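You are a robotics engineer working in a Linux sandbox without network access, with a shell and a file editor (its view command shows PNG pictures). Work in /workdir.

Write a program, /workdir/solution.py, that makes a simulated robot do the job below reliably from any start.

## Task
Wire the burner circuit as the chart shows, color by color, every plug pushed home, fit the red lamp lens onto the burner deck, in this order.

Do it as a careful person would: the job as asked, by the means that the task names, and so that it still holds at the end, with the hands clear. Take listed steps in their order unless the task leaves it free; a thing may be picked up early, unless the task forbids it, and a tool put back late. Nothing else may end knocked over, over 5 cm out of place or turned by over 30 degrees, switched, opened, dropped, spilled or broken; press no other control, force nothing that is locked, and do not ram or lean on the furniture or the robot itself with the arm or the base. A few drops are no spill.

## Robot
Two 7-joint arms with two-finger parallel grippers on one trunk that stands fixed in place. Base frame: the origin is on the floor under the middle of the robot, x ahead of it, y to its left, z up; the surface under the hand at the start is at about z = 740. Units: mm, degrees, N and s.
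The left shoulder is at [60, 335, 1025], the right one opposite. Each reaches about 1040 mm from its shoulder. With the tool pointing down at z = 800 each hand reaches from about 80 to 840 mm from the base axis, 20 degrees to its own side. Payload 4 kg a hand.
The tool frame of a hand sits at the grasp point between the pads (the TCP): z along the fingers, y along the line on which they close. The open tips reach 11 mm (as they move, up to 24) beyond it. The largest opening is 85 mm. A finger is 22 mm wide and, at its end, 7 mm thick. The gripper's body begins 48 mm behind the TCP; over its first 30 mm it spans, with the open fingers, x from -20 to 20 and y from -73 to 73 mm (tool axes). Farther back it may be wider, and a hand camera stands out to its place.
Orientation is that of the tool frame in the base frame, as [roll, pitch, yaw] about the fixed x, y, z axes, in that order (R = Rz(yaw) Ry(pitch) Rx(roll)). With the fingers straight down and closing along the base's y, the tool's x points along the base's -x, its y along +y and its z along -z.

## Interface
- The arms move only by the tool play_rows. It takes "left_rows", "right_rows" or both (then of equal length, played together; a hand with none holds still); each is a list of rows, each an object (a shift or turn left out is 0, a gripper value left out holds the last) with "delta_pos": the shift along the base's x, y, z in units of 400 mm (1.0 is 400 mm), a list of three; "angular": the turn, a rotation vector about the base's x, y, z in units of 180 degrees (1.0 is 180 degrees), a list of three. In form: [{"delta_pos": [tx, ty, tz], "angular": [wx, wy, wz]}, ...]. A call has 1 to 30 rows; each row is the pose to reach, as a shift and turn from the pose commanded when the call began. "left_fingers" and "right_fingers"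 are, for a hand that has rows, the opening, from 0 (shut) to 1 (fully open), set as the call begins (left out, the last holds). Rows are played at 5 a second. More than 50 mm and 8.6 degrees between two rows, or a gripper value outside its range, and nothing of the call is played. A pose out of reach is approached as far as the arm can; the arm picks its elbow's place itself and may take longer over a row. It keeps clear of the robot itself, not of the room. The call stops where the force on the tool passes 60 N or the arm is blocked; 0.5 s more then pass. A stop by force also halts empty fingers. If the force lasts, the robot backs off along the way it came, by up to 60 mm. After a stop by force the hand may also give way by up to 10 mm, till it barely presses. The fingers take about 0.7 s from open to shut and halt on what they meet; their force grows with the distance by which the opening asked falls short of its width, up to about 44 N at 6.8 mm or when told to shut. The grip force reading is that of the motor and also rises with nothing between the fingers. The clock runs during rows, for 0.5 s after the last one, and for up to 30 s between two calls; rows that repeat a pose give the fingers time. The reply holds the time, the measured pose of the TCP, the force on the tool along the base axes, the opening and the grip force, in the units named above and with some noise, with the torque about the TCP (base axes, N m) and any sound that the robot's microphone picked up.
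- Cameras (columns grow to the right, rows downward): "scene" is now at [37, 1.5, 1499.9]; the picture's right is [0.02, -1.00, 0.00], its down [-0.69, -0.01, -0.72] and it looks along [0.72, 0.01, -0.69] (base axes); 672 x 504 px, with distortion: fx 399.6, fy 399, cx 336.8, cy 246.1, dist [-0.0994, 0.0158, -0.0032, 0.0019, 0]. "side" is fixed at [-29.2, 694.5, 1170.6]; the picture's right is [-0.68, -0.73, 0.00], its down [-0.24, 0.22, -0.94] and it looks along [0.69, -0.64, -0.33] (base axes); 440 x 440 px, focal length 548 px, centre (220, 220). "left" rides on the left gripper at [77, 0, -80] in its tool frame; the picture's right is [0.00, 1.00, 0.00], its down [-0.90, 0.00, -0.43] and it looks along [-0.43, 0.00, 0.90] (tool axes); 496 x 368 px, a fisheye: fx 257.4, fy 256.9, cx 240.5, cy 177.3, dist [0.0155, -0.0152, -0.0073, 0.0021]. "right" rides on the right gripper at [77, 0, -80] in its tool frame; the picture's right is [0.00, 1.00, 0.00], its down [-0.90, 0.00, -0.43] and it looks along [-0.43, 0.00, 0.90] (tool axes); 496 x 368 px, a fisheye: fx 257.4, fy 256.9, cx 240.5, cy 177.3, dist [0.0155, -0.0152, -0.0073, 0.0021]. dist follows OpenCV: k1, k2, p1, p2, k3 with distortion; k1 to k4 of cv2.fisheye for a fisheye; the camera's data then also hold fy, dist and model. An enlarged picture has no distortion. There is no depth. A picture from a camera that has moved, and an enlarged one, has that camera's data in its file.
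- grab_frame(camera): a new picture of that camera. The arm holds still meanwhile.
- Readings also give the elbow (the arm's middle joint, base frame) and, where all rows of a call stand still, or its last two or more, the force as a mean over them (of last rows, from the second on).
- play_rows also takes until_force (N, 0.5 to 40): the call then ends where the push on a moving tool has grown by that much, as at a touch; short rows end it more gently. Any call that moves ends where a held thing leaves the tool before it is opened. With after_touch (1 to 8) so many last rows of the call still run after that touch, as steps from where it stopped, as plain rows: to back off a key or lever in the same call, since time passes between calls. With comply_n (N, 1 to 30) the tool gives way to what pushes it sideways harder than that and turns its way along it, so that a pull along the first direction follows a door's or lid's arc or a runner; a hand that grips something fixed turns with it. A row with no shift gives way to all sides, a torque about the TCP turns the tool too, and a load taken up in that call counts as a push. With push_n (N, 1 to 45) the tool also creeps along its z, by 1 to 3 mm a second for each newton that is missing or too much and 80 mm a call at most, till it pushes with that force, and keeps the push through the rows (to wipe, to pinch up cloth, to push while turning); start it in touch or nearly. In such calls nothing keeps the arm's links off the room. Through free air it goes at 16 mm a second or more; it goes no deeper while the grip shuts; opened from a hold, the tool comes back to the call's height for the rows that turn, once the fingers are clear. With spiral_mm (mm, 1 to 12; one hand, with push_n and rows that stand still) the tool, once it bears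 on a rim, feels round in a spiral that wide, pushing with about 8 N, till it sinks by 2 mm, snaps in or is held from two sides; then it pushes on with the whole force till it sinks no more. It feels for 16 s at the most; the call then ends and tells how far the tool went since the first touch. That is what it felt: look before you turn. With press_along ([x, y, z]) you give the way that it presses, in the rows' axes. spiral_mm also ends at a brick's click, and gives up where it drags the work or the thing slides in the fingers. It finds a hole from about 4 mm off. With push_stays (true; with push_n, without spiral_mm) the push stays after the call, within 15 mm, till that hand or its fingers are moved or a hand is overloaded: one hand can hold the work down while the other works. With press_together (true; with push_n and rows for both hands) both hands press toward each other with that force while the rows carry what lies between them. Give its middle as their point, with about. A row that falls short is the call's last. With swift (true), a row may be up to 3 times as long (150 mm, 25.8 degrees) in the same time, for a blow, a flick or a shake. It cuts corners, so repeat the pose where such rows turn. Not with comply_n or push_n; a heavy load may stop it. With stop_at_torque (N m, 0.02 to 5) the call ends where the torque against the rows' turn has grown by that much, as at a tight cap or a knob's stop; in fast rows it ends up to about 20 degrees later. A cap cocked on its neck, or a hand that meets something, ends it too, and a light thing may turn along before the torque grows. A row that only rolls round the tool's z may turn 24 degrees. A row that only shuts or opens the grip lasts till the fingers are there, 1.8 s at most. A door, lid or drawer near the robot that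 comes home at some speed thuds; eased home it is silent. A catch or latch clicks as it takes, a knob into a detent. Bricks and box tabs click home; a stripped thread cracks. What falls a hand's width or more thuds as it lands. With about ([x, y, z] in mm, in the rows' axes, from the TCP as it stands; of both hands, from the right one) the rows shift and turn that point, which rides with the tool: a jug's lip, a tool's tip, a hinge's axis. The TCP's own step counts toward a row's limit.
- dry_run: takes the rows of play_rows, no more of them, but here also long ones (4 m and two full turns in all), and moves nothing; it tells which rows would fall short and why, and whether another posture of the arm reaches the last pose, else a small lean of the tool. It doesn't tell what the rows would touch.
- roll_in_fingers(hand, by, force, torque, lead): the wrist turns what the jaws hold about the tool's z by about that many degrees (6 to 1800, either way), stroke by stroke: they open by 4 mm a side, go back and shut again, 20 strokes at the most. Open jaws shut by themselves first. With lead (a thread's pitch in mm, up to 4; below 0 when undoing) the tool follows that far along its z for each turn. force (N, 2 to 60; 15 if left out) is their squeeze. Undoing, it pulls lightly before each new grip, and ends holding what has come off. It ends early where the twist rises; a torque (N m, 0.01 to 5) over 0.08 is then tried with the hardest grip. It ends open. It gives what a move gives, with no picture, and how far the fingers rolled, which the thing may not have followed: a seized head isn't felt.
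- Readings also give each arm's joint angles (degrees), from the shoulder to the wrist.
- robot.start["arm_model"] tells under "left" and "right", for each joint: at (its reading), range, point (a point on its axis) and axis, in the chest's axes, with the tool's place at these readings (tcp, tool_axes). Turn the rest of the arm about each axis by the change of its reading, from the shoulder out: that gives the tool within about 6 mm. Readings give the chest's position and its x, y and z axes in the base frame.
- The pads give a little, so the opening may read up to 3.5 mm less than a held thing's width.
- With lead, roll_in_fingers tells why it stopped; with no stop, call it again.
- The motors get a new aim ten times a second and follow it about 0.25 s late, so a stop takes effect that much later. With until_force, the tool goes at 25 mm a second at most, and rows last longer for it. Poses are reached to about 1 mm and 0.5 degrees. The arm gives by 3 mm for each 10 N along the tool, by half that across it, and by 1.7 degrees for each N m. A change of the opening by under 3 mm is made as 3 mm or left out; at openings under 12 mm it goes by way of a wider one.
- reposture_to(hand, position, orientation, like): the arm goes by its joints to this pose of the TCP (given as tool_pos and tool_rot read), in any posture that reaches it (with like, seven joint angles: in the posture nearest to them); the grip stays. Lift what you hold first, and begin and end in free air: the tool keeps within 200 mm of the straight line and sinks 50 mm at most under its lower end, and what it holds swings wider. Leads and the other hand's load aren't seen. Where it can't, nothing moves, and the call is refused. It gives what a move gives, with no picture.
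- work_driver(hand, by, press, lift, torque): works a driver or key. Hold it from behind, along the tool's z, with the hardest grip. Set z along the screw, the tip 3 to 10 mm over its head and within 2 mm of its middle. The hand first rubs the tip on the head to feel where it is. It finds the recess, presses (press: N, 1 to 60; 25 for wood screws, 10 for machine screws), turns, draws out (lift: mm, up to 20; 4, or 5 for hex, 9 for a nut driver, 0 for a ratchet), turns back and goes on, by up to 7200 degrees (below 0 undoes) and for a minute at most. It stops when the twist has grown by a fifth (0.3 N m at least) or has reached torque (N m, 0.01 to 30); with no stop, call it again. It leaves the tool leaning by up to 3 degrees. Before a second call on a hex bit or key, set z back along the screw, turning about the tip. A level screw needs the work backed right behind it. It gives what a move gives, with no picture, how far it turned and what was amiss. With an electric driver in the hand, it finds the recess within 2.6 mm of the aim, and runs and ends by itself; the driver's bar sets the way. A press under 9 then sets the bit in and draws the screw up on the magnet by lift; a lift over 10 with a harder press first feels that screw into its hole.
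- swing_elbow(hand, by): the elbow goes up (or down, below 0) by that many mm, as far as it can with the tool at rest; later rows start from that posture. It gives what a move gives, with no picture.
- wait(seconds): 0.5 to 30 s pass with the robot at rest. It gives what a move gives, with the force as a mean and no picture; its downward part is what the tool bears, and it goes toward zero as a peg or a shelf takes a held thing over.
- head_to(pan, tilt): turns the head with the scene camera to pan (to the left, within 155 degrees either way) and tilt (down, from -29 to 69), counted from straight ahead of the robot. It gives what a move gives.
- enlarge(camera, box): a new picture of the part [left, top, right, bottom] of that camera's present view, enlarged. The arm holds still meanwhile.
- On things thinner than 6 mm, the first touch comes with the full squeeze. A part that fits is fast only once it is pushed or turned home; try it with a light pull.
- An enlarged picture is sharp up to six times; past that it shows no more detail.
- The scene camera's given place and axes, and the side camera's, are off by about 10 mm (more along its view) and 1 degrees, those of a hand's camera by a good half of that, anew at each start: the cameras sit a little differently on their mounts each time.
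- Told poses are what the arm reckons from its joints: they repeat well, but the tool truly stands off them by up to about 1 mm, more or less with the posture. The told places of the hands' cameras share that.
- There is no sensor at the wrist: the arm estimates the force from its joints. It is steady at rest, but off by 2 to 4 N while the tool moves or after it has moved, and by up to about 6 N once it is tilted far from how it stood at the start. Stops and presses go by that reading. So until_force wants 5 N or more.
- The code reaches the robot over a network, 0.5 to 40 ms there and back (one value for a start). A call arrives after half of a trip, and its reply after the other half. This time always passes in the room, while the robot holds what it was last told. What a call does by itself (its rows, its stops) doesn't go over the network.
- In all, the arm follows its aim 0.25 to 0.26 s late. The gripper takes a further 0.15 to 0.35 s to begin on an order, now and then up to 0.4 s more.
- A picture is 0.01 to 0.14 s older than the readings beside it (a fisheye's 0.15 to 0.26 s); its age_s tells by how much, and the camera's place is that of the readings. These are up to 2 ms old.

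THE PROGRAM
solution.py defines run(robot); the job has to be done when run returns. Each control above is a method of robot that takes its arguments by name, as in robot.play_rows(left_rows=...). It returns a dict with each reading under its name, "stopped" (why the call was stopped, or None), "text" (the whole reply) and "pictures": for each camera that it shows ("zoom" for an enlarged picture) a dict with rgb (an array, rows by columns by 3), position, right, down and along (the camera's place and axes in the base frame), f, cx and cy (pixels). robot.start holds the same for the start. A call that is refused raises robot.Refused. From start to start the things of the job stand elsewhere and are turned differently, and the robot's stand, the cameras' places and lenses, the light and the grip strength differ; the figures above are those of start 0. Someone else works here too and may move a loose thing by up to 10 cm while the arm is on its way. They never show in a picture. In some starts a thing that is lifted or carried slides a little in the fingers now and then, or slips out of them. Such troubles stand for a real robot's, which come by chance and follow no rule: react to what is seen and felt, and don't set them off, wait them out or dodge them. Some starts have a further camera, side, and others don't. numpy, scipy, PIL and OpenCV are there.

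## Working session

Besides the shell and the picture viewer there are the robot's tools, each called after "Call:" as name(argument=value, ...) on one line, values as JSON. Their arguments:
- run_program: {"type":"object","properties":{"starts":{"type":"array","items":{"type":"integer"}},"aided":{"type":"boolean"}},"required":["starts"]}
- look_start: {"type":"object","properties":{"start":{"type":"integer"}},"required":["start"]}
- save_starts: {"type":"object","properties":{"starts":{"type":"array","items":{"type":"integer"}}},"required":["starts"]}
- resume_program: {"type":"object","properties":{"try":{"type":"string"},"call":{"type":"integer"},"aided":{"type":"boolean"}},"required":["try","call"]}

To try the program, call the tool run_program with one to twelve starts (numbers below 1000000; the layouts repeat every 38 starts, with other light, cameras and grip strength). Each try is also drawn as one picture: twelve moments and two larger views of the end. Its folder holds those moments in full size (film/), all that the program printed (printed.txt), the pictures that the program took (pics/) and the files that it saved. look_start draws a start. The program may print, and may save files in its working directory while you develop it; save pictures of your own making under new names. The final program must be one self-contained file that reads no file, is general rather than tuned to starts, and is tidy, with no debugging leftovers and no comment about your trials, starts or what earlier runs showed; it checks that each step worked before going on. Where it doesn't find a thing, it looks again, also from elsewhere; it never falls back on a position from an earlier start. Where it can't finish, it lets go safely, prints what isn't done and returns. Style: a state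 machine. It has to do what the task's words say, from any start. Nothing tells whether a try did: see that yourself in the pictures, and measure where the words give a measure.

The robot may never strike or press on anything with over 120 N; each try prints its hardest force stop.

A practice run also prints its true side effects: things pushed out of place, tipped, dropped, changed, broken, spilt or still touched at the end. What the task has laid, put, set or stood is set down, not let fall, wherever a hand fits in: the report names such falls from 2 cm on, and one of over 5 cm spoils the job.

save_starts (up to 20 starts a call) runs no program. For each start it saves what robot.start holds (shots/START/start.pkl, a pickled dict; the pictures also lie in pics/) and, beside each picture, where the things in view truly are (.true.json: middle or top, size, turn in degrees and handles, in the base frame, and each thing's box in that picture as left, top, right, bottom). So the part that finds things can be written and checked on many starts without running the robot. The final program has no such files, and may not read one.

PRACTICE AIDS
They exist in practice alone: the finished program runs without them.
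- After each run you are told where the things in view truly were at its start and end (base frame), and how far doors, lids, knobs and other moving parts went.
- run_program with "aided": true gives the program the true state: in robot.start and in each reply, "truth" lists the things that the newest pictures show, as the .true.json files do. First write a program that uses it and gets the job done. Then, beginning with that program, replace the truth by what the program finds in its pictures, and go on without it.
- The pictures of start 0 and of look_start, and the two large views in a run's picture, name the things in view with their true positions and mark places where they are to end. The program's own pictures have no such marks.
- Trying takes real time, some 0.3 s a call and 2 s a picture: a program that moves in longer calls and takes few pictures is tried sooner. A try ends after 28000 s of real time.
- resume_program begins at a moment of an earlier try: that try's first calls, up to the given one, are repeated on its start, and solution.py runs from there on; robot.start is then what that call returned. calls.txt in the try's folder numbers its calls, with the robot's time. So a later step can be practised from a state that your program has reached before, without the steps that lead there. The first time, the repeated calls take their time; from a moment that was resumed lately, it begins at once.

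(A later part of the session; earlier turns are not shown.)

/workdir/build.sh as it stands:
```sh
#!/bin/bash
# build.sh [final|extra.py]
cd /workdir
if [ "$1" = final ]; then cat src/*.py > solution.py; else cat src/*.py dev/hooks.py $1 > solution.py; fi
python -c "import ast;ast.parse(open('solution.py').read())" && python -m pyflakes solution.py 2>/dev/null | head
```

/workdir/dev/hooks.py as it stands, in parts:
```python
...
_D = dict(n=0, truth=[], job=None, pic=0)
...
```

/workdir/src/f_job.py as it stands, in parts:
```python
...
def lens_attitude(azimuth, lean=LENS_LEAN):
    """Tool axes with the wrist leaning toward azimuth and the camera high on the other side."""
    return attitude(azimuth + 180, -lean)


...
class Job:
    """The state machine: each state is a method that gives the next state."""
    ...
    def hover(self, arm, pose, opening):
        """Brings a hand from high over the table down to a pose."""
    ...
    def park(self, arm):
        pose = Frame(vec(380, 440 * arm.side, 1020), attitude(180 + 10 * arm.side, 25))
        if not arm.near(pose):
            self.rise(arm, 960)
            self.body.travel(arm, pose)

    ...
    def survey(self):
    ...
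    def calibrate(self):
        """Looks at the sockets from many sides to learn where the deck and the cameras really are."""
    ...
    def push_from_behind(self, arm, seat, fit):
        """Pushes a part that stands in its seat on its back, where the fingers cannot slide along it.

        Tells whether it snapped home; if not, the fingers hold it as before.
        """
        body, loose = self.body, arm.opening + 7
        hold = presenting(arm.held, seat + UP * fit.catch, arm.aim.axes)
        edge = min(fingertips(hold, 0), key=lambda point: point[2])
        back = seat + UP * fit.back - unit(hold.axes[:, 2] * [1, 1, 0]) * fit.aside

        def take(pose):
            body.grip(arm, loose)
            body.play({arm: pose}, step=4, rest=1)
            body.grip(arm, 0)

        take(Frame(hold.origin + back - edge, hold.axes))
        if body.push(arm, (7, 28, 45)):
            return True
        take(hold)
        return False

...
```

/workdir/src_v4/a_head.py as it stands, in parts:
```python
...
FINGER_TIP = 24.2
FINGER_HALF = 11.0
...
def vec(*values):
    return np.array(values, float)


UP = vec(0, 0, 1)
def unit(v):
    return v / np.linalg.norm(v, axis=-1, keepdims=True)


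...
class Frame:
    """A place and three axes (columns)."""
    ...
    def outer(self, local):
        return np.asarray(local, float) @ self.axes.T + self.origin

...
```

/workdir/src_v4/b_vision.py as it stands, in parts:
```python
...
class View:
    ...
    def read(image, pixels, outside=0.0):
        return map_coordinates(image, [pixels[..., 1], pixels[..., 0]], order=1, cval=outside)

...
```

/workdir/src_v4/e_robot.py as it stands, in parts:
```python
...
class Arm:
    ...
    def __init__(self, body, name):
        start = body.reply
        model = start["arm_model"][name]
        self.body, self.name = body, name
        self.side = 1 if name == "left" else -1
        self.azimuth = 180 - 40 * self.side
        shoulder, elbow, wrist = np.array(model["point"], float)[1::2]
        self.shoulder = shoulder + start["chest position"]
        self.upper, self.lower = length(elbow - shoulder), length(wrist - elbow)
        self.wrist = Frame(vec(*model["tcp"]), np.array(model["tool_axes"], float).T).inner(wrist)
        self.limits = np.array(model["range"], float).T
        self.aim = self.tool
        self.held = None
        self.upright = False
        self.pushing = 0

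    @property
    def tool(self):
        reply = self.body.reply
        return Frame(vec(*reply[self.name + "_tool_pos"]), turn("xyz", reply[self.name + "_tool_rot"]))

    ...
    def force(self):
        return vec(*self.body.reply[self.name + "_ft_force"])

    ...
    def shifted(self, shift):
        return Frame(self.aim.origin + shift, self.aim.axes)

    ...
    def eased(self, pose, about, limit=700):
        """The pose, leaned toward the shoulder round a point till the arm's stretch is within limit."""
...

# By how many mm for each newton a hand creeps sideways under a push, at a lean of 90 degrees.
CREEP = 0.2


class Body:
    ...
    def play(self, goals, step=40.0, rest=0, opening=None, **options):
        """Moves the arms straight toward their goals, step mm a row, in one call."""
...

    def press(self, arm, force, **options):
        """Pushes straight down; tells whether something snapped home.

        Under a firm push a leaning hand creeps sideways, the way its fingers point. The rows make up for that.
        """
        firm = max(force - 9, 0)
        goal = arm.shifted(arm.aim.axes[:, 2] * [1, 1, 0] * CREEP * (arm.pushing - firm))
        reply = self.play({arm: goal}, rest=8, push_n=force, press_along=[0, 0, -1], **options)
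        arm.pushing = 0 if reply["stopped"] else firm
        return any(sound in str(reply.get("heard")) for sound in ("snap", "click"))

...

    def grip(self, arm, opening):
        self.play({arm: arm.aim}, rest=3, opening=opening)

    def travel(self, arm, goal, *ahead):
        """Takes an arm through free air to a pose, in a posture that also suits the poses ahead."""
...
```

Call:
run_program(starts=[22,24,33,34], aided=true)

```text
start 22: the program ran to its end; ended at 144 s after 86 calls; force stops 0; side effects: none; picture: runs/030_start22/film.png
truly, at the start (base frame, mm): black wire middle [699.0, 384.0, 743.0]; black bullet plug middle [663.0, 300.0, 745.0], turned 165.0 degrees; black bullet plug middle [707.0, 293.0, 745.0], turned -4.0 degrees; red wire middle [564.0, 386.0, 743.0]; red bullet plug middle [528.0, 302.0, 745.0], turned 167.0 degrees; red bullet plug middle [571.0, 294.0, 745.0], turned 0.0 degrees; orange wire middle [403.0, 383.0, 743.0]; orange bullet plug middle [389.0, 293.0, 745.0], turned 12.0 degrees; orange bullet plug middle [433.0, 297.0, 745.0], turned 8.0 degrees; yellow wire middle [800.0, -223.0, 743.0]; yellow bullet plug middle [743.0, -151.0, 745.0], turned 28.0 degrees; yellow bullet plug middle [784.0, -133.0, 745.0], turned 28.0 degrees; blue wire middle [432.0, -302.0, 743.0]; blue bullet plug middle [431.0, -211.0, 745.0], turned 150.0 degrees; blue bullet plug middle [474.0, -221.0, 745.0], turned -2.0 degrees; burner deck middle [598.0, 45.0, 764.0], turned -90.0 degrees
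truly, at the end (base frame, mm): black wire middle [699.0, 384.0, 743.0]; black bullet plug middle [663.0, 300.0, 745.0], turned 165.0 degrees; black bullet plug middle [707.0, 293.0, 745.0], turned -4.0 degrees; red wire middle [564.0, 386.0, 743.0]; red bullet plug middle [528.0, 302.0, 745.0], turned 167.0 degrees; red bullet plug middle [571.0, 294.0, 745.0], turned 0.0 degrees; orange wire middle [403.0, 383.0, 743.0]; orange bullet plug middle [389.0, 293.0, 745.0], turned 12.0 degrees; orange bullet plug middle [433.0, 297.0, 745.0], turned 8.0 degrees; yellow wire middle [800.0, -223.0, 743.0]; yellow bullet plug middle [743.0, -151.0, 745.0], turned 28.0 degrees; yellow bullet plug middle [784.0, -133.0, 745.0], turned 28.0 degrees; blue wire middle [432.0, -302.0, 743.0]; blue bullet plug middle [431.0, -211.0, 745.0], turned 166.0 degrees; blue bullet plug middle [474.0, -221.0, 745.0], turned -2.0 degrees; burner deck middle [598.0, 45.0, 764.0], turned -90.0 degrees
  stage 7 [ 0. -2.  6.] [652.7 116.9 821.8] None
  stage 12 [ 0. -1. 12.] [652.6 116.8 821.5] None
  stage 17 [-1. -2. 16.] [652.7 117.  821.3] None
  stage 22 [-2. -1. 22.] [652.7 117.7 820.7] None
  stage 27 [-2. -3. 27.] [652.6 117.6 820.6] None
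  stage 32 [-1. -4. 31.] [652.6 117.4 820.5] None
  stage 38 [-4. -6. 39.] [652.6 117.4 820.4] None
  stage 45 [-5. -5. 44.] [652.1 117.2 819.9] snap

start 24: the program ran to its end; ended at 129 s after 82 calls; force stops 0; side effects: none; picture: runs/030_start24/film.png
truly, at the start (base frame, mm): black wire middle [686.0, 338.0, 743.0]; black bullet plug middle [713.0, 251.0, 745.0], turned -154.0 degrees; black bullet plug middle [751.0, 274.0, 745.0], turned 37.0 degrees; red wire middle [507.0, 419.0, 744.0]; red bullet plug middle [524.0, 329.0, 746.0], turned 68.0 degrees; red bullet plug middle [567.0, 351.0, 746.0], turned 167.0 degrees; orange wire middle [528.0, 357.0, 743.0]; orange bullet plug middle [486.0, 276.0, 745.0], turned -7.0 degrees; orange bullet plug middle [529.0, 266.0, 745.0], turned -9.0 degrees; yellow wire middle [609.0, -309.0, 743.0]; yellow bullet plug middle [640.0, -222.0, 745.0], turned -30.0 degrees; yellow bullet plug middle [677.0, -246.0, 745.0], turned -29.0 degrees; blue wire middle [499.0, -303.0, 743.0]; blue bullet plug middle [485.0, -212.0, 745.0], turned 159.0 degrees; blue bullet plug middle [529.0, -217.0, 745.0], turned 6.0 degrees; burner deck middle [548.0, 45.0, 764.0], turned -90.0 degrees
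truly, at the end (base frame, mm): black wire middle [686.0, 338.0, 743.0]; black bullet plug middle [713.0, 251.0, 745.0], turned -154.0 degrees; black bullet plug middle [751.0, 274.0, 745.0], turned 37.0 degrees; red wire middle [507.0, 419.0, 744.0]; red bullet plug middle [524.0, 329.0, 746.0], turned 68.0 degrees; red bullet plug middle [567.0, 351.0, 746.0], turned 167.0 degrees; orange wire middle [528.0, 357.0, 743.0]; orange bullet plug middle [486.0, 276.0, 745.0], turned -7.0 degrees; orange bullet plug middle [529.0, 266.0, 745.0], turned -9.0 degrees; yellow wire middle [609.0, -309.0, 743.0]; yellow bullet plug middle [640.0, -222.0, 745.0], turned -30.0 degrees; yellow bullet plug middle [677.0, -246.0, 745.0], turned -29.0 degrees; blue wire middle [499.0, -303.0, 743.0]; blue bullet plug middle [485.0, -212.0, 745.0], turned 159.0 degrees; blue bullet plug middle [529.0, -217.0, 745.0], turned 6.0 degrees; burner deck middle [548.0, 45.0, 764.0], turned -90.0 degrees
  stage 7 [-4. -1.  7.] [602.7 115.8 821.3] None
  stage 12 [-4. -2. 12.] [602.5 115.8 821. ] None
  stage 17 [-3. -2. 17.] [602.4 115.7 820.9] None
  stage 22 [-3. -3. 22.] [602.4 115.8 820.8] None
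  stage 27 [-5. -3. 27.] [602.1 115.6 819.8] snap

start 33: the program ran to its end; ended at 141 s after 83 calls; force stops 0; side effects: none; picture: runs/030_start33/film.png
truly, at the start (base frame, mm): black wire middle [700.0, 348.0, 743.0]; black bullet plug middle [659.0, 267.0, 745.0], turned 161.0 degrees; black bullet plug middle [701.0, 257.0, 745.0], turned -8.0 degrees; red wire middle [601.0, 426.0, 743.0]; red bullet plug middle [544.0, 355.0, 745.0], turned 149.0 degrees; red bullet plug middle [585.0, 336.0, 745.0], turned -20.0 degrees; orange wire middle [398.0, 383.0, 743.0]; orange bullet plug middle [428.0, 296.0, 745.0], turned 40.0 degrees; orange bullet plug middle [465.0, 320.0, 745.0], turned 36.0 degrees; yellow wire middle [723.0, -315.0, 743.0]; yellow bullet plug middle [659.0, -249.0, 745.0], turned 34.0 degrees; yellow bullet plug middle [697.0, -227.0, 745.0], turned 34.0 degrees; blue wire middle [539.0, -295.0, 743.0]; blue bullet plug middle [489.0, -219.0, 745.0], turned -177.0 degrees; blue bullet plug middle [530.0, -204.0, 745.0], turned 30.0 degrees; burner deck middle [598.0, 45.0, 764.0], turned -90.0 degrees
truly, at the end (base frame, mm): black wire middle [700.0, 348.0, 743.0]; black bullet plug middle [659.0, 267.0, 745.0], turned 161.0 degrees; black bullet plug middle [701.0, 257.0, 745.0], turned -8.0 degrees; red wire middle [601.0, 426.0, 743.0]; red bullet plug middle [544.0, 355.0, 745.0], turned 149.0 degrees; red bullet plug middle [585.0, 336.0, 745.0], turned -20.0 degrees; orange wire middle [398.0, 383.0, 743.0]; orange bullet plug middle [428.0, 296.0, 745.0], turned 40.0 degrees; orange bullet plug middle [465.0, 320.0, 745.0], turned 36.0 degrees; yellow wire middle [723.0, -315.0,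 743.0]; yellow bullet plug middle [659.0, -249.0, 745.0], turned 34.0 degrees; yellow bullet plug middle [697.0, -227.0, 745.0], turned 34.0 degrees; blue wire middle [539.0, -295.0, 743.0]; blue bullet plug middle [489.0, -219.0, 745.0], turned -177.0 degrees; blue bullet plug middle [530.0, -204.0, 745.0], turned 30.0 degrees; burner deck middle [598.0, 45.0, 764.0], turned -90.0 degrees
  stage 7 [-0.  0.  7.] [653.2 113.8 822.2] None
  stage 12 [-0.  1. 12.] [653.1 113.7 822. ] None
  stage 17 [-2.  2. 17.] [653.2 113.7 821.9] None
  stage 22 [-0.  1. 22.] [652.9 113.7 821.7] None
  stage 27 [-1.  2. 26.] [653.  113.5 820.3] snap

start 34: the program ran to its end; ended at 132 s after 81 calls; force stops 0; side effects: none; picture: runs/030_start34/film.png
truly, at the start (base frame, mm): black wire middle [784.0, 336.0, 743.0]; black bullet plug middle [794.0, 244.0, 745.0], turned -166.0 degrees; black bullet plug middle [836.0, 260.0, 745.0], turned 25.0 degrees; red wire middle [545.0, 242.0, 743.0]; red bullet plug middle [501.0, 169.0, 745.0], turned -25.0 degrees; red bullet plug middle [522.0, 153.0, 745.0], turned -29.0 degrees; orange wire middle [447.0, 341.0, 743.0]; orange bullet plug middle [428.0, 252.0, 745.0], turned 9.0 degrees; orange bullet plug middle [472.0, 254.0, 745.0], turned 5.0 degrees; yellow wire middle [718.0, -394.0, 743.0]; yellow bullet plug middle [711.0, -302.0, 745.0], turned -6.0 degrees; yellow bullet plug middle [755.0, -310.0, 745.0], turned -6.0 degrees; blue wire middle [603.0, -352.0, 743.0]; blue bullet plug middle [590.0, -262.0, 745.0], turned 158.0 degrees; blue bullet plug middle [633.0, -266.0, 745.0], turned 5.0 degrees; burner deck middle [648.0, -5.0, 764.0], turned -90.0 degrees
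truly, at the end (base frame, mm): black wire middle [784.0, 336.0, 743.0]; black bullet plug middle [794.0, 244.0, 745.0], turned -166.0 degrees; black bullet plug middle [836.0, 260.0, 745.0], turned 25.0 degrees; red wire middle [545.0, 242.0, 743.0]; red bullet plug middle [501.0, 169.0, 745.0], turned -25.0 degrees; red bullet plug middle [522.0, 153.0, 745.0], turned -29.0 degrees; orange wire middle [447.0, 341.0, 743.0]; orange bullet plug middle [428.0, 252.0, 745.0], turned 9.0 degrees; orange bullet plug middle [472.0, 254.0, 745.0], turned 5.0 degrees; yellow wire middle [718.0, -394.0, 743.0]; yellow bullet plug middle [711.0, -302.0, 745.0], turned -6.0 degrees; yellow bullet plug middle [755.0, -310.0, 745.0], turned -6.0 degrees; blue wire middle [603.0, -352.0, 743.0]; blue bullet plug middle [590.0, -262.0, 745.0], turned 158.0 degrees; blue bullet plug middle [633.0, -266.0, 745.0], turned 5.0 degrees; burner deck middle [648.0, -5.0, 764.0], turned -90.0 degrees
  stage 7 [-1. -3.  7.] [703.   64.8 821.4] None
  stage 12 [-2. -4. 13.] [702.9  64.9 821.2] None
  stage 17 [-3. -4. 17.] [702.9  64.8 821.1] None
  stage 22 [-3. -3. 22.] [702.7  64.7 820.9] None
  stage 27 [-4. -1. 27.] [702.1  64.3 820. ] snap
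```

```bash
cd /workdir && sed 's/VVV/B/' dev/x_lens2.py > /tmp/x.py && ./build.sh /tmp/x.py
```

```text
(no output)
```

Call:
run_program(starts=[22,24,6], aided=true)

```text
start 22: the program ran to its end; ended at 167 s after 91 calls; force stops 0; side effects: none; picture: runs/031_start22/film.png
truly, at the start (base frame, mm): black wire middle [699.0, 384.0, 743.0]; black bullet plug middle [663.0, 300.0, 745.0], turned 165.0 degrees; black bullet plug middle [707.0, 293.0, 745.0], turned -4.0 degrees; red wire middle [564.0, 386.0, 743.0]; red bullet plug middle [528.0, 302.0, 745.0], turned 167.0 degrees; red bullet plug middle [571.0, 294.0, 745.0], turned 0.0 degrees; orange wire middle [403.0, 383.0, 743.0]; orange bullet plug middle [389.0, 293.0, 745.0], turned 12.0 degrees; orange bullet plug middle [433.0, 297.0, 745.0], turned 8.0 degrees; yellow wire middle [800.0, -223.0, 743.0]; yellow bullet plug middle [743.0, -151.0, 745.0], turned 28.0 degrees; yellow bullet plug middle [784.0, -133.0, 745.0], turned 28.0 degrees; blue wire middle [432.0, -302.0, 743.0]; blue bullet plug middle [431.0, -211.0, 745.0], turned 150.0 degrees; blue bullet plug middle [474.0, -221.0, 745.0], turned -2.0 degrees; burner deck middle [598.0, 45.0, 764.0], turned -90.0 degrees
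truly, at the end (base frame, mm): black wire middle [699.0, 384.0, 743.0]; black bullet plug middle [663.0, 300.0, 745.0], turned 165.0 degrees; black bullet plug middle [707.0, 293.0, 745.0], turned -4.0 degrees; red wire middle [564.0, 386.0, 743.0]; red bullet plug middle [528.0, 302.0, 745.0], turned 167.0 degrees; red bullet plug middle [571.0, 294.0, 745.0], turned 0.0 degrees; orange wire middle [403.0, 383.0, 743.0]; orange bullet plug middle [389.0, 293.0, 745.0], turned 12.0 degrees; orange bullet plug middle [433.0, 297.0, 745.0], turned 8.0 degrees; yellow wire middle [800.0, -223.0, 743.0]; yellow bullet plug middle [743.0, -151.0, 745.0], turned 28.0 degrees; yellow bullet plug middle [784.0, -133.0, 745.0], turned 28.0 degrees; blue wire middle [432.0, -302.0, 743.0]; blue bullet plug middle [431.0, -210.0, 745.0], turned -14.0 degrees; blue bullet plug middle [474.0, -221.0, 745.0], turned -14.0 degrees; burner deck middle [598.0, 45.0, 764.0], turned -90.0 degrees
lean 0.0 left
  stage 7 [ 2. -0.  7.] [653.3 115.2 819.7] None
  stage 12 [ 1.  0. 13.] [653.4 115.  819.6] None
  stage 17 [ 0.  1. 17.] [653.6 114.9 819.5] None
  stage 22 [-1.  2. 22.] [653.6 114.9 819.4] None
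  stage 27 [-2.  3. 26.] [653.5 114.6 818.9] None
  stage 32 [-3.  3. 32.] [653.3 114.8 818.1] snap

start 24: the program ran to its end; ended at 156 s after 88 calls; force stops 0; side effects: none; picture: runs/031_start24/film.png
truly, at the start (base frame, mm): black wire middle [686.0, 338.0, 743.0]; black bullet plug middle [713.0, 251.0, 745.0], turned -154.0 degrees; black bullet plug middle [751.0, 274.0, 745.0], turned 37.0 degrees; red wire middle [507.0, 419.0, 744.0]; red bullet plug middle [524.0, 329.0, 746.0], turned 68.0 degrees; red bullet plug middle [567.0, 351.0, 746.0], turned 167.0 degrees; orange wire middle [528.0, 357.0, 743.0]; orange bullet plug middle [486.0, 276.0, 745.0], turned -7.0 degrees; orange bullet plug middle [529.0, 266.0, 745.0], turned -9.0 degrees; yellow wire middle [609.0, -309.0, 743.0]; yellow bullet plug middle [640.0, -222.0, 745.0], turned -30.0 degrees; yellow bullet plug middle [677.0, -246.0, 745.0], turned -29.0 degrees; blue wire middle [499.0, -303.0, 743.0]; blue bullet plug middle [485.0, -212.0, 745.0], turned 159.0 degrees; blue bullet plug middle [529.0, -217.0, 745.0], turned 6.0 degrees; burner deck middle [548.0, 45.0, 764.0], turned -90.0 degrees
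truly, at the end (base frame, mm): black wire middle [686.0, 338.0, 743.0]; black bullet plug middle [713.0, 251.0, 745.0], turned -154.0 degrees; black bullet plug middle [751.0, 274.0, 745.0], turned 37.0 degrees; red wire middle [507.0, 419.0, 744.0]; red bullet plug middle [524.0, 329.0, 746.0], turned 68.0 degrees; red bullet plug middle [567.0, 351.0, 746.0], turned 167.0 degrees; orange wire middle [528.0, 357.0, 743.0]; orange bullet plug middle [486.0, 276.0, 745.0], turned -7.0 degrees; orange bullet plug middle [529.0, 266.0, 745.0], turned -9.0 degrees; yellow wire middle [609.0, -309.0, 743.0]; yellow bullet plug middle [640.0, -222.0, 745.0], turned -30.0 degrees; yellow bullet plug middle [677.0, -246.0, 745.0], turned -29.0 degrees; blue wire middle [499.0, -303.0, 743.0]; blue bullet plug middle [485.0, -212.0, 745.0], turned 159.0 degrees; blue bullet plug middle [529.0, -217.0, 745.0], turned 6.0 degrees; burner deck middle [548.0, 45.0, 764.0], turned -90.0 degrees
lean 0.0 left
  stage 7 [-0.  1.  6.] [602.2 115.3 819.5] None
  stage 12 [-2.  1. 11.] [602.4 115.3 819.4] None
  stage 17 [-3.  2. 17.] [602.4 115.3 819.2] None
  stage 22 [-4.  2. 22.] [602.4 115.3 819.1] None
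  stage 27 [-6.  3. 27.] [602.  115.5 818. ] snap

start 6: the program ran to its end; ended at 165 s after 88 calls; force stops 0; side effects: none; picture: runs/031_start6/film.png
truly, at the start (base frame, mm): black wire middle [765.0, 312.0, 743.0]; black bullet plug middle [717.0, 234.0, 745.0], turned 157.0 degrees; black bullet plug middle [759.0, 221.0, 745.0], turned -12.0 degrees; red wire middle [659.0, 245.0, 743.0]; red bullet plug middle [588.0, 188.0, 745.0], turned 139.0 degrees; red bullet plug middle [622.0, 161.0, 745.0], turned -28.0 degrees; orange wire middle [510.0, 267.0, 743.0]; orange bullet plug middle [501.0, 177.0, 745.0], turned 15.0 degrees; orange bullet plug middle [545.0, 183.0, 745.0], turned 11.0 degrees; yellow wire middle [758.0, -398.0, 743.0]; yellow bullet plug middle [770.0, -307.0, 745.0], turned -18.0 degrees; yellow bullet plug middle [811.0, -323.0, 745.0], turned -17.0 degrees; blue wire middle [611.0, -389.0, 743.0]; blue bullet plug middle [567.0, -308.0, 745.0], turned 179.0 degrees; blue bullet plug middle [610.0, -297.0, 745.0], turned 26.0 degrees; burner deck middle [648.0, -55.0, 764.0], turned -90.0 degrees
truly, at the end (base frame, mm): black wire middle [765.0, 312.0, 743.0]; black bullet plug middle [717.0, 234.0, 745.0], turned 157.0 degrees; black bullet plug middle [759.0, 221.0, 745.0], turned -12.0 degrees; red wire middle [659.0, 245.0, 743.0]; red bullet plug middle [588.0, 188.0, 745.0], turned 139.0 degrees; red bullet plug middle [622.0, 161.0, 745.0], turned -28.0 degrees; orange wire middle [510.0, 267.0, 743.0]; orange bullet plug middle [501.0, 177.0, 745.0], turned 15.0 degrees; orange bullet plug middle [545.0, 183.0, 745.0], turned 11.0 degrees; yellow wire middle [758.0, -398.0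, 743.0]; yellow bullet plug middle [770.0, -307.0, 745.0], turned -18.0 degrees; yellow bullet plug middle [811.0, -323.0, 745.0], turned -17.0 degrees; blue wire middle [611.0, -389.0, 743.0]; blue bullet plug middle [567.0, -308.0, 745.0], turned 179.0 degrees; blue bullet plug middle [610.0, -297.0, 745.0], turned 26.0 degrees; burner deck middle [648.0, -55.0, 764.0], turned -90.0 degrees
lean 1.9999999999999472 left
  stage 7 [-2. -0.  7.] [702.1  16.3 819.8] None
  stage 12 [-4.  1. 12.] [702.2  16.1 819.7] None
  stage 17 [-4.  0. 16.] [701.9  16.1 819.5] None
  stage 22 [-5.  2. 22.] [701.8  15.7 818.9] None
  stage 27 [-7.  2. 27.] [701.3  15.9 818. ] snap
```

```bash
cd /workdir && cat > dev/x_side.py <<'E'

def _run(robot):
    job = Job(robot); _D['job'] = job
    job.survey(); job.calibrate()
    body = job.body
    def show(tag, arm, r):
        print('  ', tag, arm.force.round(), (arm.tool.origin - show.o).round(1), np.round(r[arm.name + '_moment'], 2).tolist())
    for arm, lean in ((body.left, 0), (body.right, 24)):
        top = job.deck.outer((-17, 58, 42.5))
        axes = lens_attitude(180 - 12 * arm.side, lean)
        pose = Frame(top + UP * 4 - axes @ vec(-FINGER_HALF * (lean > 0), 0, FINGER_TIP), axes)
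        body.grip(arm, 0)
        high = Frame(pose.origin + UP * 130, pose.axes)
        body.travel(arm, arm.eased(high, high.origin), pose)
        job.hover(arm, pose, 0)
        print(arm.name, lean, 'free', arm.force.round())
        show.o = arm.tool.origin
        for f in (7, 20, 35):
            show(f, arm, body.play({arm: arm.aim}, rest=8, push_n=f, press_along=[0, 0, -1]))
        for s in ((-.5, 0), (-.5, 0), (-1, 0), (-2, 0), (4, 0), (0, 1), (0, -2), (0, 1)):
            show(s, arm, body.play({arm: arm.shifted(vec(*s, 0))}, rest=8, push_n=35, press_along=[0, 0, -1]))
        show(2, arm, body.play({arm: arm.aim}, rest=8, push_n=2, press_along=[0, 0, -1]))
        body.play({arm: arm.shifted(UP * 100)}, step=10)
        job.park(arm)
run = _run
E
./build.sh dev/x_side.py
```

```text
(no output)
```

Call:
run_program(starts=[6], aided=true)

```text
start 6: the program ran to its end; ended at 166 s after 71 calls; force stops 0; side effects: none; picture: runs/032_start6/film.png
truly, at the start (base frame, mm): black wire middle [765.0, 312.0, 743.0]; black bullet plug middle [717.0, 234.0, 745.0], turned 157.0 degrees; black bullet plug middle [759.0, 221.0, 745.0], turned -12.0 degrees; red wire middle [659.0, 245.0, 743.0]; red bullet plug middle [588.0, 188.0, 745.0], turned 139.0 degrees; red bullet plug middle [622.0, 161.0, 745.0], turned -28.0 degrees; orange wire middle [510.0, 267.0, 743.0]; orange bullet plug middle [501.0, 177.0, 745.0], turned 15.0 degrees; orange bullet plug middle [545.0, 183.0, 745.0], turned 11.0 degrees; yellow wire middle [758.0, -398.0, 743.0]; yellow bullet plug middle [770.0, -307.0, 745.0], turned -18.0 degrees; yellow bullet plug middle [811.0, -323.0, 745.0], turned -17.0 degrees; blue wire middle [611.0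, -389.0, 743.0]; blue bullet plug middle [567.0, -308.0, 745.0], turned 179.0 degrees; blue bullet plug middle [610.0, -297.0, 745.0], turned 26.0 degrees; burner deck middle [648.0, -55.0, 764.0], turned -90.0 degrees
truly, at the end (base frame, mm): black wire middle [765.0, 312.0, 743.0]; black bullet plug middle [717.0, 234.0, 745.0], turned 157.0 degrees; black bullet plug middle [759.0, 221.0, 745.0], turned -12.0 degrees; red wire middle [659.0, 245.0, 743.0]; red bullet plug middle [588.0, 188.0, 745.0], turned 139.0 degrees; red bullet plug middle [622.0, 161.0, 745.0], turned -28.0 degrees; orange wire middle [510.0, 267.0, 743.0]; orange bullet plug middle [501.0, 177.0, 745.0], turned 15.0 degrees; orange bullet plug middle [545.0, 183.0, 745.0], turned 11.0 degrees; yellow wire middle [758.0, -398.0, 743.0]; yellow bullet plug middle [770.0, -307.0, 745.0], turned -18.0 degrees; yellow bullet plug middle [811.0, -323.0, 745.0], turned -17.0 degrees; blue wire middle [611.0, -389.0, 743.0]; blue bullet plug middle [567.0, -308.0, 745.0], turned 179.0 degrees; blue bullet plug middle [610.0, -297.0, 745.0], turned 26.0 degrees; burner deck middle [648.0, -55.0, 764.0], turned -90.0 degrees
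left 0 free [ 0. -0.  2.]
   7 [-3.  1.  7.] [ 0.2  0.2 -5.6] [0.21, -0.36, 0.03]
   20 [-7.  3. 19.] [ 0.2  0.2 -5.7] [0.27, -0.24, 0.02]
   35 [-12.   7.  35.] [ 0.1  0.2 -5.7] [0.37, -0.06, 0.0]
   (-0.5, 0) [-10.   6.  34.] [ 0.1  0.2 -5.7] [0.38, -0.04, -0.02]
   (-0.5, 0) [-10.   6.  34.] [ 0.1  0.2 -5.7] [0.38, -0.04, -0.02]
   (-1, 0) [-8.  6. 35.] [ 0.1  0.2 -5.7] [0.4, -0.02, -0.03]
   (-2, 0) [-5.  5. 35.] [ 0.   0.2 -5.6] [0.41, -0.03, -0.07]
   (4, 0) [-12.   7.  36.] [ 0.2  0.1 -5.7] [0.44, -0.02, 0.02]
   (0, 1) [-11.   5.  35.] [ 0.2  0.2 -5.7] [0.41, -0.01, 0.06]
   (0, -2) [-13.   8.  36.] [ 0.2  0.1 -5.7] [0.43, -0.04, 0.02]
   (0, 1) [-12.   7.  34.] [ 0.2  0.1 -5.7] [0.41, -0.05, 0.04]
   2 [-1. -1.  1.] [ 0.1  0.3 -5.6] [0.21, -0.37, 0.01]
right 24 free [ 0. -1.  1.]
   7 [-0. -2.  6.] [ 0.2  0.1 -5.2] [0.16, 0.3, 0.27]
   20 [-4. -5. 20.] [ 0.1  0.1 -5.2] [0.08, 0.41, 0.28]
   35 [-9. -9. 35.] [ 0.   0.1 -5.2] [-0.02, 0.52, 0.25]
   (-0.5, 0) [-9. -8. 34.] [ 0.   0.1 -5.2] [0.01, 0.53, 0.28]
   (-0.5, 0) [-7. -8. 35.] [-0.1  0.1 -5.2] [0.02, 0.47, 0.32]
   (-1, 0) [-5. -8. 34.] [-0.2  0.1 -5.2] [0.06, 0.42, 0.28]
   (-2, 0) [-3. -7. 35.] [-0.3  0.1 -5.2] [0.08, 0.37, 0.3]
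   (4, 0) [-9. -8. 35.] [ 0.   0.1 -5.2] [-0.01, 0.53, 0.27]
   (0, 1) [-10. -10.  36.] [ 0.   0.2 -5.2] [-0.04, 0.54, 0.3]
   (0, -2) [-9. -7. 35.] [ 0.   0.1 -5.2] [0.03, 0.49, 0.25]
   (0, 1) [-9. -8. 34.] [ 0.   0.2 -5.2] [-0.01, 0.5, 0.27]
   2 [ 1. -1.  2.] [ 0.5  0.3 -4. ] [0.19, 0.27, 0.24]
```

```bash
cd /workdir && python - <<'E'
import re,glob,numpy as np,collections
np.set_printoptions(suppress=True,precision=1)
D=collections.defaultdict(list)
for f in sorted(glob.glob('runs/029_*/log.txt')+glob.glob('runs/028_*/log.txt')):
    col=None;f7=None
    for l in open(f):
        m=re.match(r'== (\w+) (\w*)',l)
        if m: col=m.group(2) or 'lens'
        m=re.search(r'play ([LR])\[([^\]]*)\] F\[([^\]]*)\].*push_n\': (\d+)',l)
        if m:
            a=m.group(1);p=np.array(m.group(2).split(),float);F=np.array(m.group(3).split(),float);n=int(m.group(4))
            r=p[:2]-[60,335 if a=='L' else -335];R=np.linalg.norm(r);r/=R
            t=np.array([-r[1],r[0]])*(1 if a=='L' else -1)
            if n==7:f7=F
            if n in(7,18,28,45): D[col,a,n].append([F[:2]@r,F[:2]@t,R])
for k in sorted(D):
    A=np.array(D[k]);print(k,len(A),A.mean(0),A.std(0))
E
```

```text
('black', 'L', 7) 11 [ -1.1  -0.5 566.4] [ 1.6  0.9 55. ]
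('black', 'L', 18) 9 [ -1.8  -0.6 573. ] [ 1.7  1.  50.3]
('black', 'L', 28) 5 [ -2.5  -0.8 573.8] [ 2.4  1.2 58.3]
('black', 'L', 45) 1 [-11.4  -0.6 469.9] [0. 0. 0.]
('black', 'R', 7) 12 [ -2.2  -0.3 677.7] [ 1.4  1.1 32.8]
('black', 'R', 18) 10 [ -4.4   0.  686.1] [ 1.4  1.3 29. ]
('black', 'R', 28) 7 [ -7.2   0.3 678.7] [ 1.8  1.5 32.1]
('black', 'R', 45) 2 [-10.5   1.4 633. ] [1.6 1.1 6. ]
('blue', 'L', 7) 12 [ -0.7  -0.1 565.4] [ 1.1  1.2 54.3]
('blue', 'L', 18) 10 [ -3.3   1.  570.2] [ 1.3  1.3 49.3]
('blue', 'L', 28) 7 [ -4.8   2.  562.7] [ 1.5  1.1 45.9]
('blue', 'L', 45) 2 [ -8.3   4.  540.5] [ 1.9  0.2 69.5]
('blue', 'R', 7) 11 [ -1.7  -0.3 603.2] [ 1.7  1.8 32.4]
('blue', 'R', 18) 9 [ -3.1  -0.1 614.1] [ 1.3  1.4 23.5]
('blue', 'R', 28) 5 [ -3.6   0.6 615.3] [ 1.5  1.3 25.1]
('blue', 'R', 45) 1 [ -8.4   3.8 565.4] [0. 0. 0.]
('lens', 'L', 7) 2 [  1.1  -0.1 629.8] [1.1 0.1 2.7]
('lens', 'L', 18) 1 [ -1.6   1.5 627.2] [0. 0. 0.]
('lens', 'L', 28) 2 [ -3.5   0.8 629.8] [0.9 0.4 2.2]
('lens', 'L', 45) 1 [ -7.    1.6 631.5] [0. 0. 0.]
('lens', 'R', 7) 31 [ -1.9  -0.2 721.5] [ 1.5  2.5 27.3]
('lens', 'R', 18) 17 [ -5.    0.2 721.5] [ 1.9  2.7 25.8]
('lens', 'R', 28) 28 [ -7.5   0.6 724.4] [ 2.   2.6 24.5]
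('lens', 'R', 45) 12 [-11.6   1.4 717.6] [ 2.6  1.8 26.2]
('orange', 'L', 7) 11 [ -1.1  -0.3 576.7] [ 1.6  1.6 55.6]
('orange', 'L', 18) 9 [ -2.7   0.3 581.8] [ 1.   1.5 50.9]
('orange', 'L', 28) 4 [ -3.5   0.8 568.4] [ 0.6  1.  55.8]
('orange', 'L', 45) 1 [ -9.9   1.3 481.5] [0. 0. 0.]
('orange', 'R', 7) 12 [ -3.   -0.  693.3] [ 1.3  1.5 35.4]
('orange', 'R', 18) 10 [ -5.1  -0.1 702.1] [ 1.6  1.  31.4]
('orange', 'R', 28) 6 [ -8.    0.6 695.1] [ 1.8  1.4 34.7]
('orange', 'R', 45) 2 [-10.    2.2 647.7] [ 1.9  0.4 14.2]
('red', 'L', 7) 13 [ -0.7  -0.2 525.4] [ 1.7  1.2 51.2]
('red', 'L', 18) 10 [ -1.3  -1.  531.3] [ 1.6  1.3 48.3]
('red', 'L', 28) 6 [ -2.4  -1.  533.5] [ 2.3  2.  53.6]
('red', 'L', 45) 2 [-10.    2.  489.4] [ 3.   1.4 63.4]
('red', 'R', 7) 12 [ -2.3  -0.3 651.6] [ 1.6  1.4 31.8]
('red', 'R', 18) 10 [ -4.5   0.3 659.8] [ 1.3  1.6 27.9]
('red', 'R', 28) 4 [ -7.3   0.8 643.6] [ 0.9  1.4 35.2]
('red', 'R', 45) 2 [-11.7   3.4 607. ] [2.1 0.5 4.4]
('yellow', 'L', 7) 12 [ -1.2   0.  595. ] [ 1.8  1.1 54.5]
('yellow', 'L', 18) 10 [ -4.2   0.4 599.9] [ 1.3  0.9 49.5]
('yellow', 'L', 28) 6 [ -6.8   0.8 585.4] [ 1.4  1.  53. ]
('yellow', 'L', 45) 2 [ -8.9   2.6 568.9] [ 0.2  1.2 69.7]
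('yellow', 'R', 7) 11 [ -1.7  -0.5 632.4] [ 1.7  1.5 32.9]
('yellow', 'R', 18) 9 [ -3.2   0.1 643.4] [ 0.7  1.7 23.9]
('yellow', 'R', 28) 3 [ -4.2   0.3 622.8] [ 1.2  2.1 31.4]
('yellow', 'R', 45) 1 [ -6.6   2.6 595.3] [0. 0. 0.]
```

```bash
cd /workdir && python - <<'E'
import re
p='src/e_robot.py';s=open(p).read()
a=s.index('    def press(self, arm, force');b=s.index('    def grip(self')
s=s[:a]+'''    def press(self, arm, force, shift=0.0, **options):
        """Pushes straight down; tells whether something snapped home."""
        reply = self.play({arm: arm.shifted(shift)}, rest=8, push_n=force, press_along=[0, 0, -1], **options)
        return any(sound in str(reply.get("heard")) for sound in ("snap", "click"))

    def push(self, arm, forces):
        """Pushes with one force after the other till something snaps home, eases off, and tells whether it did.

        Under a push the hand creeps away from the shoulder, which jams the part. Each stage makes up for that.
        """
        inward = unit((arm.shoulder - arm.aim.origin) * [1, 1, 0])
        shifts, snapped = [], False
        for force in forces:
            shifts.append(inward * CREEP * (force - arm.force[2]) + arm.force * [GIVE, GIVE, 0])
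            snapped = self.press(arm, force, shifts[-1])
            if snapped:
                break
        return self.press(arm, 2, -sum(shifts)) or snapped

'''+s[b:]
s=s.replace('''# By how many mm for each newton a hand creeps sideways under a push, at a lean of 90 degrees.
CREEP = 0.2
''','''# By how many mm a hand goes sideways for each newton that it pushes down, and for each that it pushes sideways.
CREEP, GIVE = 0.2, 0.3
''')
s=s.replace("        self.pushing = 0\n","")
open(p,'w').write(s)
p='src/f_job.py';s=open(p).read()
s=s.replace("        if body.push(arm, (7, 28, 45)):","        if body.press(arm, 7) | body.push(arm, (20, 32, 45, 45)):")
open(p,'w').write(s)
E
grep -n "pushing" src/*.py dev/hooks.py dev/fake.py; cat dev/pushes.py
```

```text
import sys,re,glob
for d in sorted(sum([glob.glob('/workdir/runs/%s*'%r) for r in sys.argv[1:]],[])):
    try: L=open(d+'/log.txt').read().split('\n')
    except: continue
    out=[];snap=None;state='';z=[]
    for l in L:
        if l.startswith('=='): state=l.split()[1]
        m=re.search(r"'push_n': (\d+)",l)
        if m:
            f=int(m.group(1)); r=re.search(r'REL\[([^\]]*)\]',l); zz=float(r.group(1).split()[-1]) if r else 99
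            if 'snap' in l or 'click' in l: snap=f
            if f==2: out.append('%s%s(%.1f)'%('LENS' if 'lens' in state else '',snap,zz)); snap=None
    print(d.split('/')[-1],' '.join(out))
```

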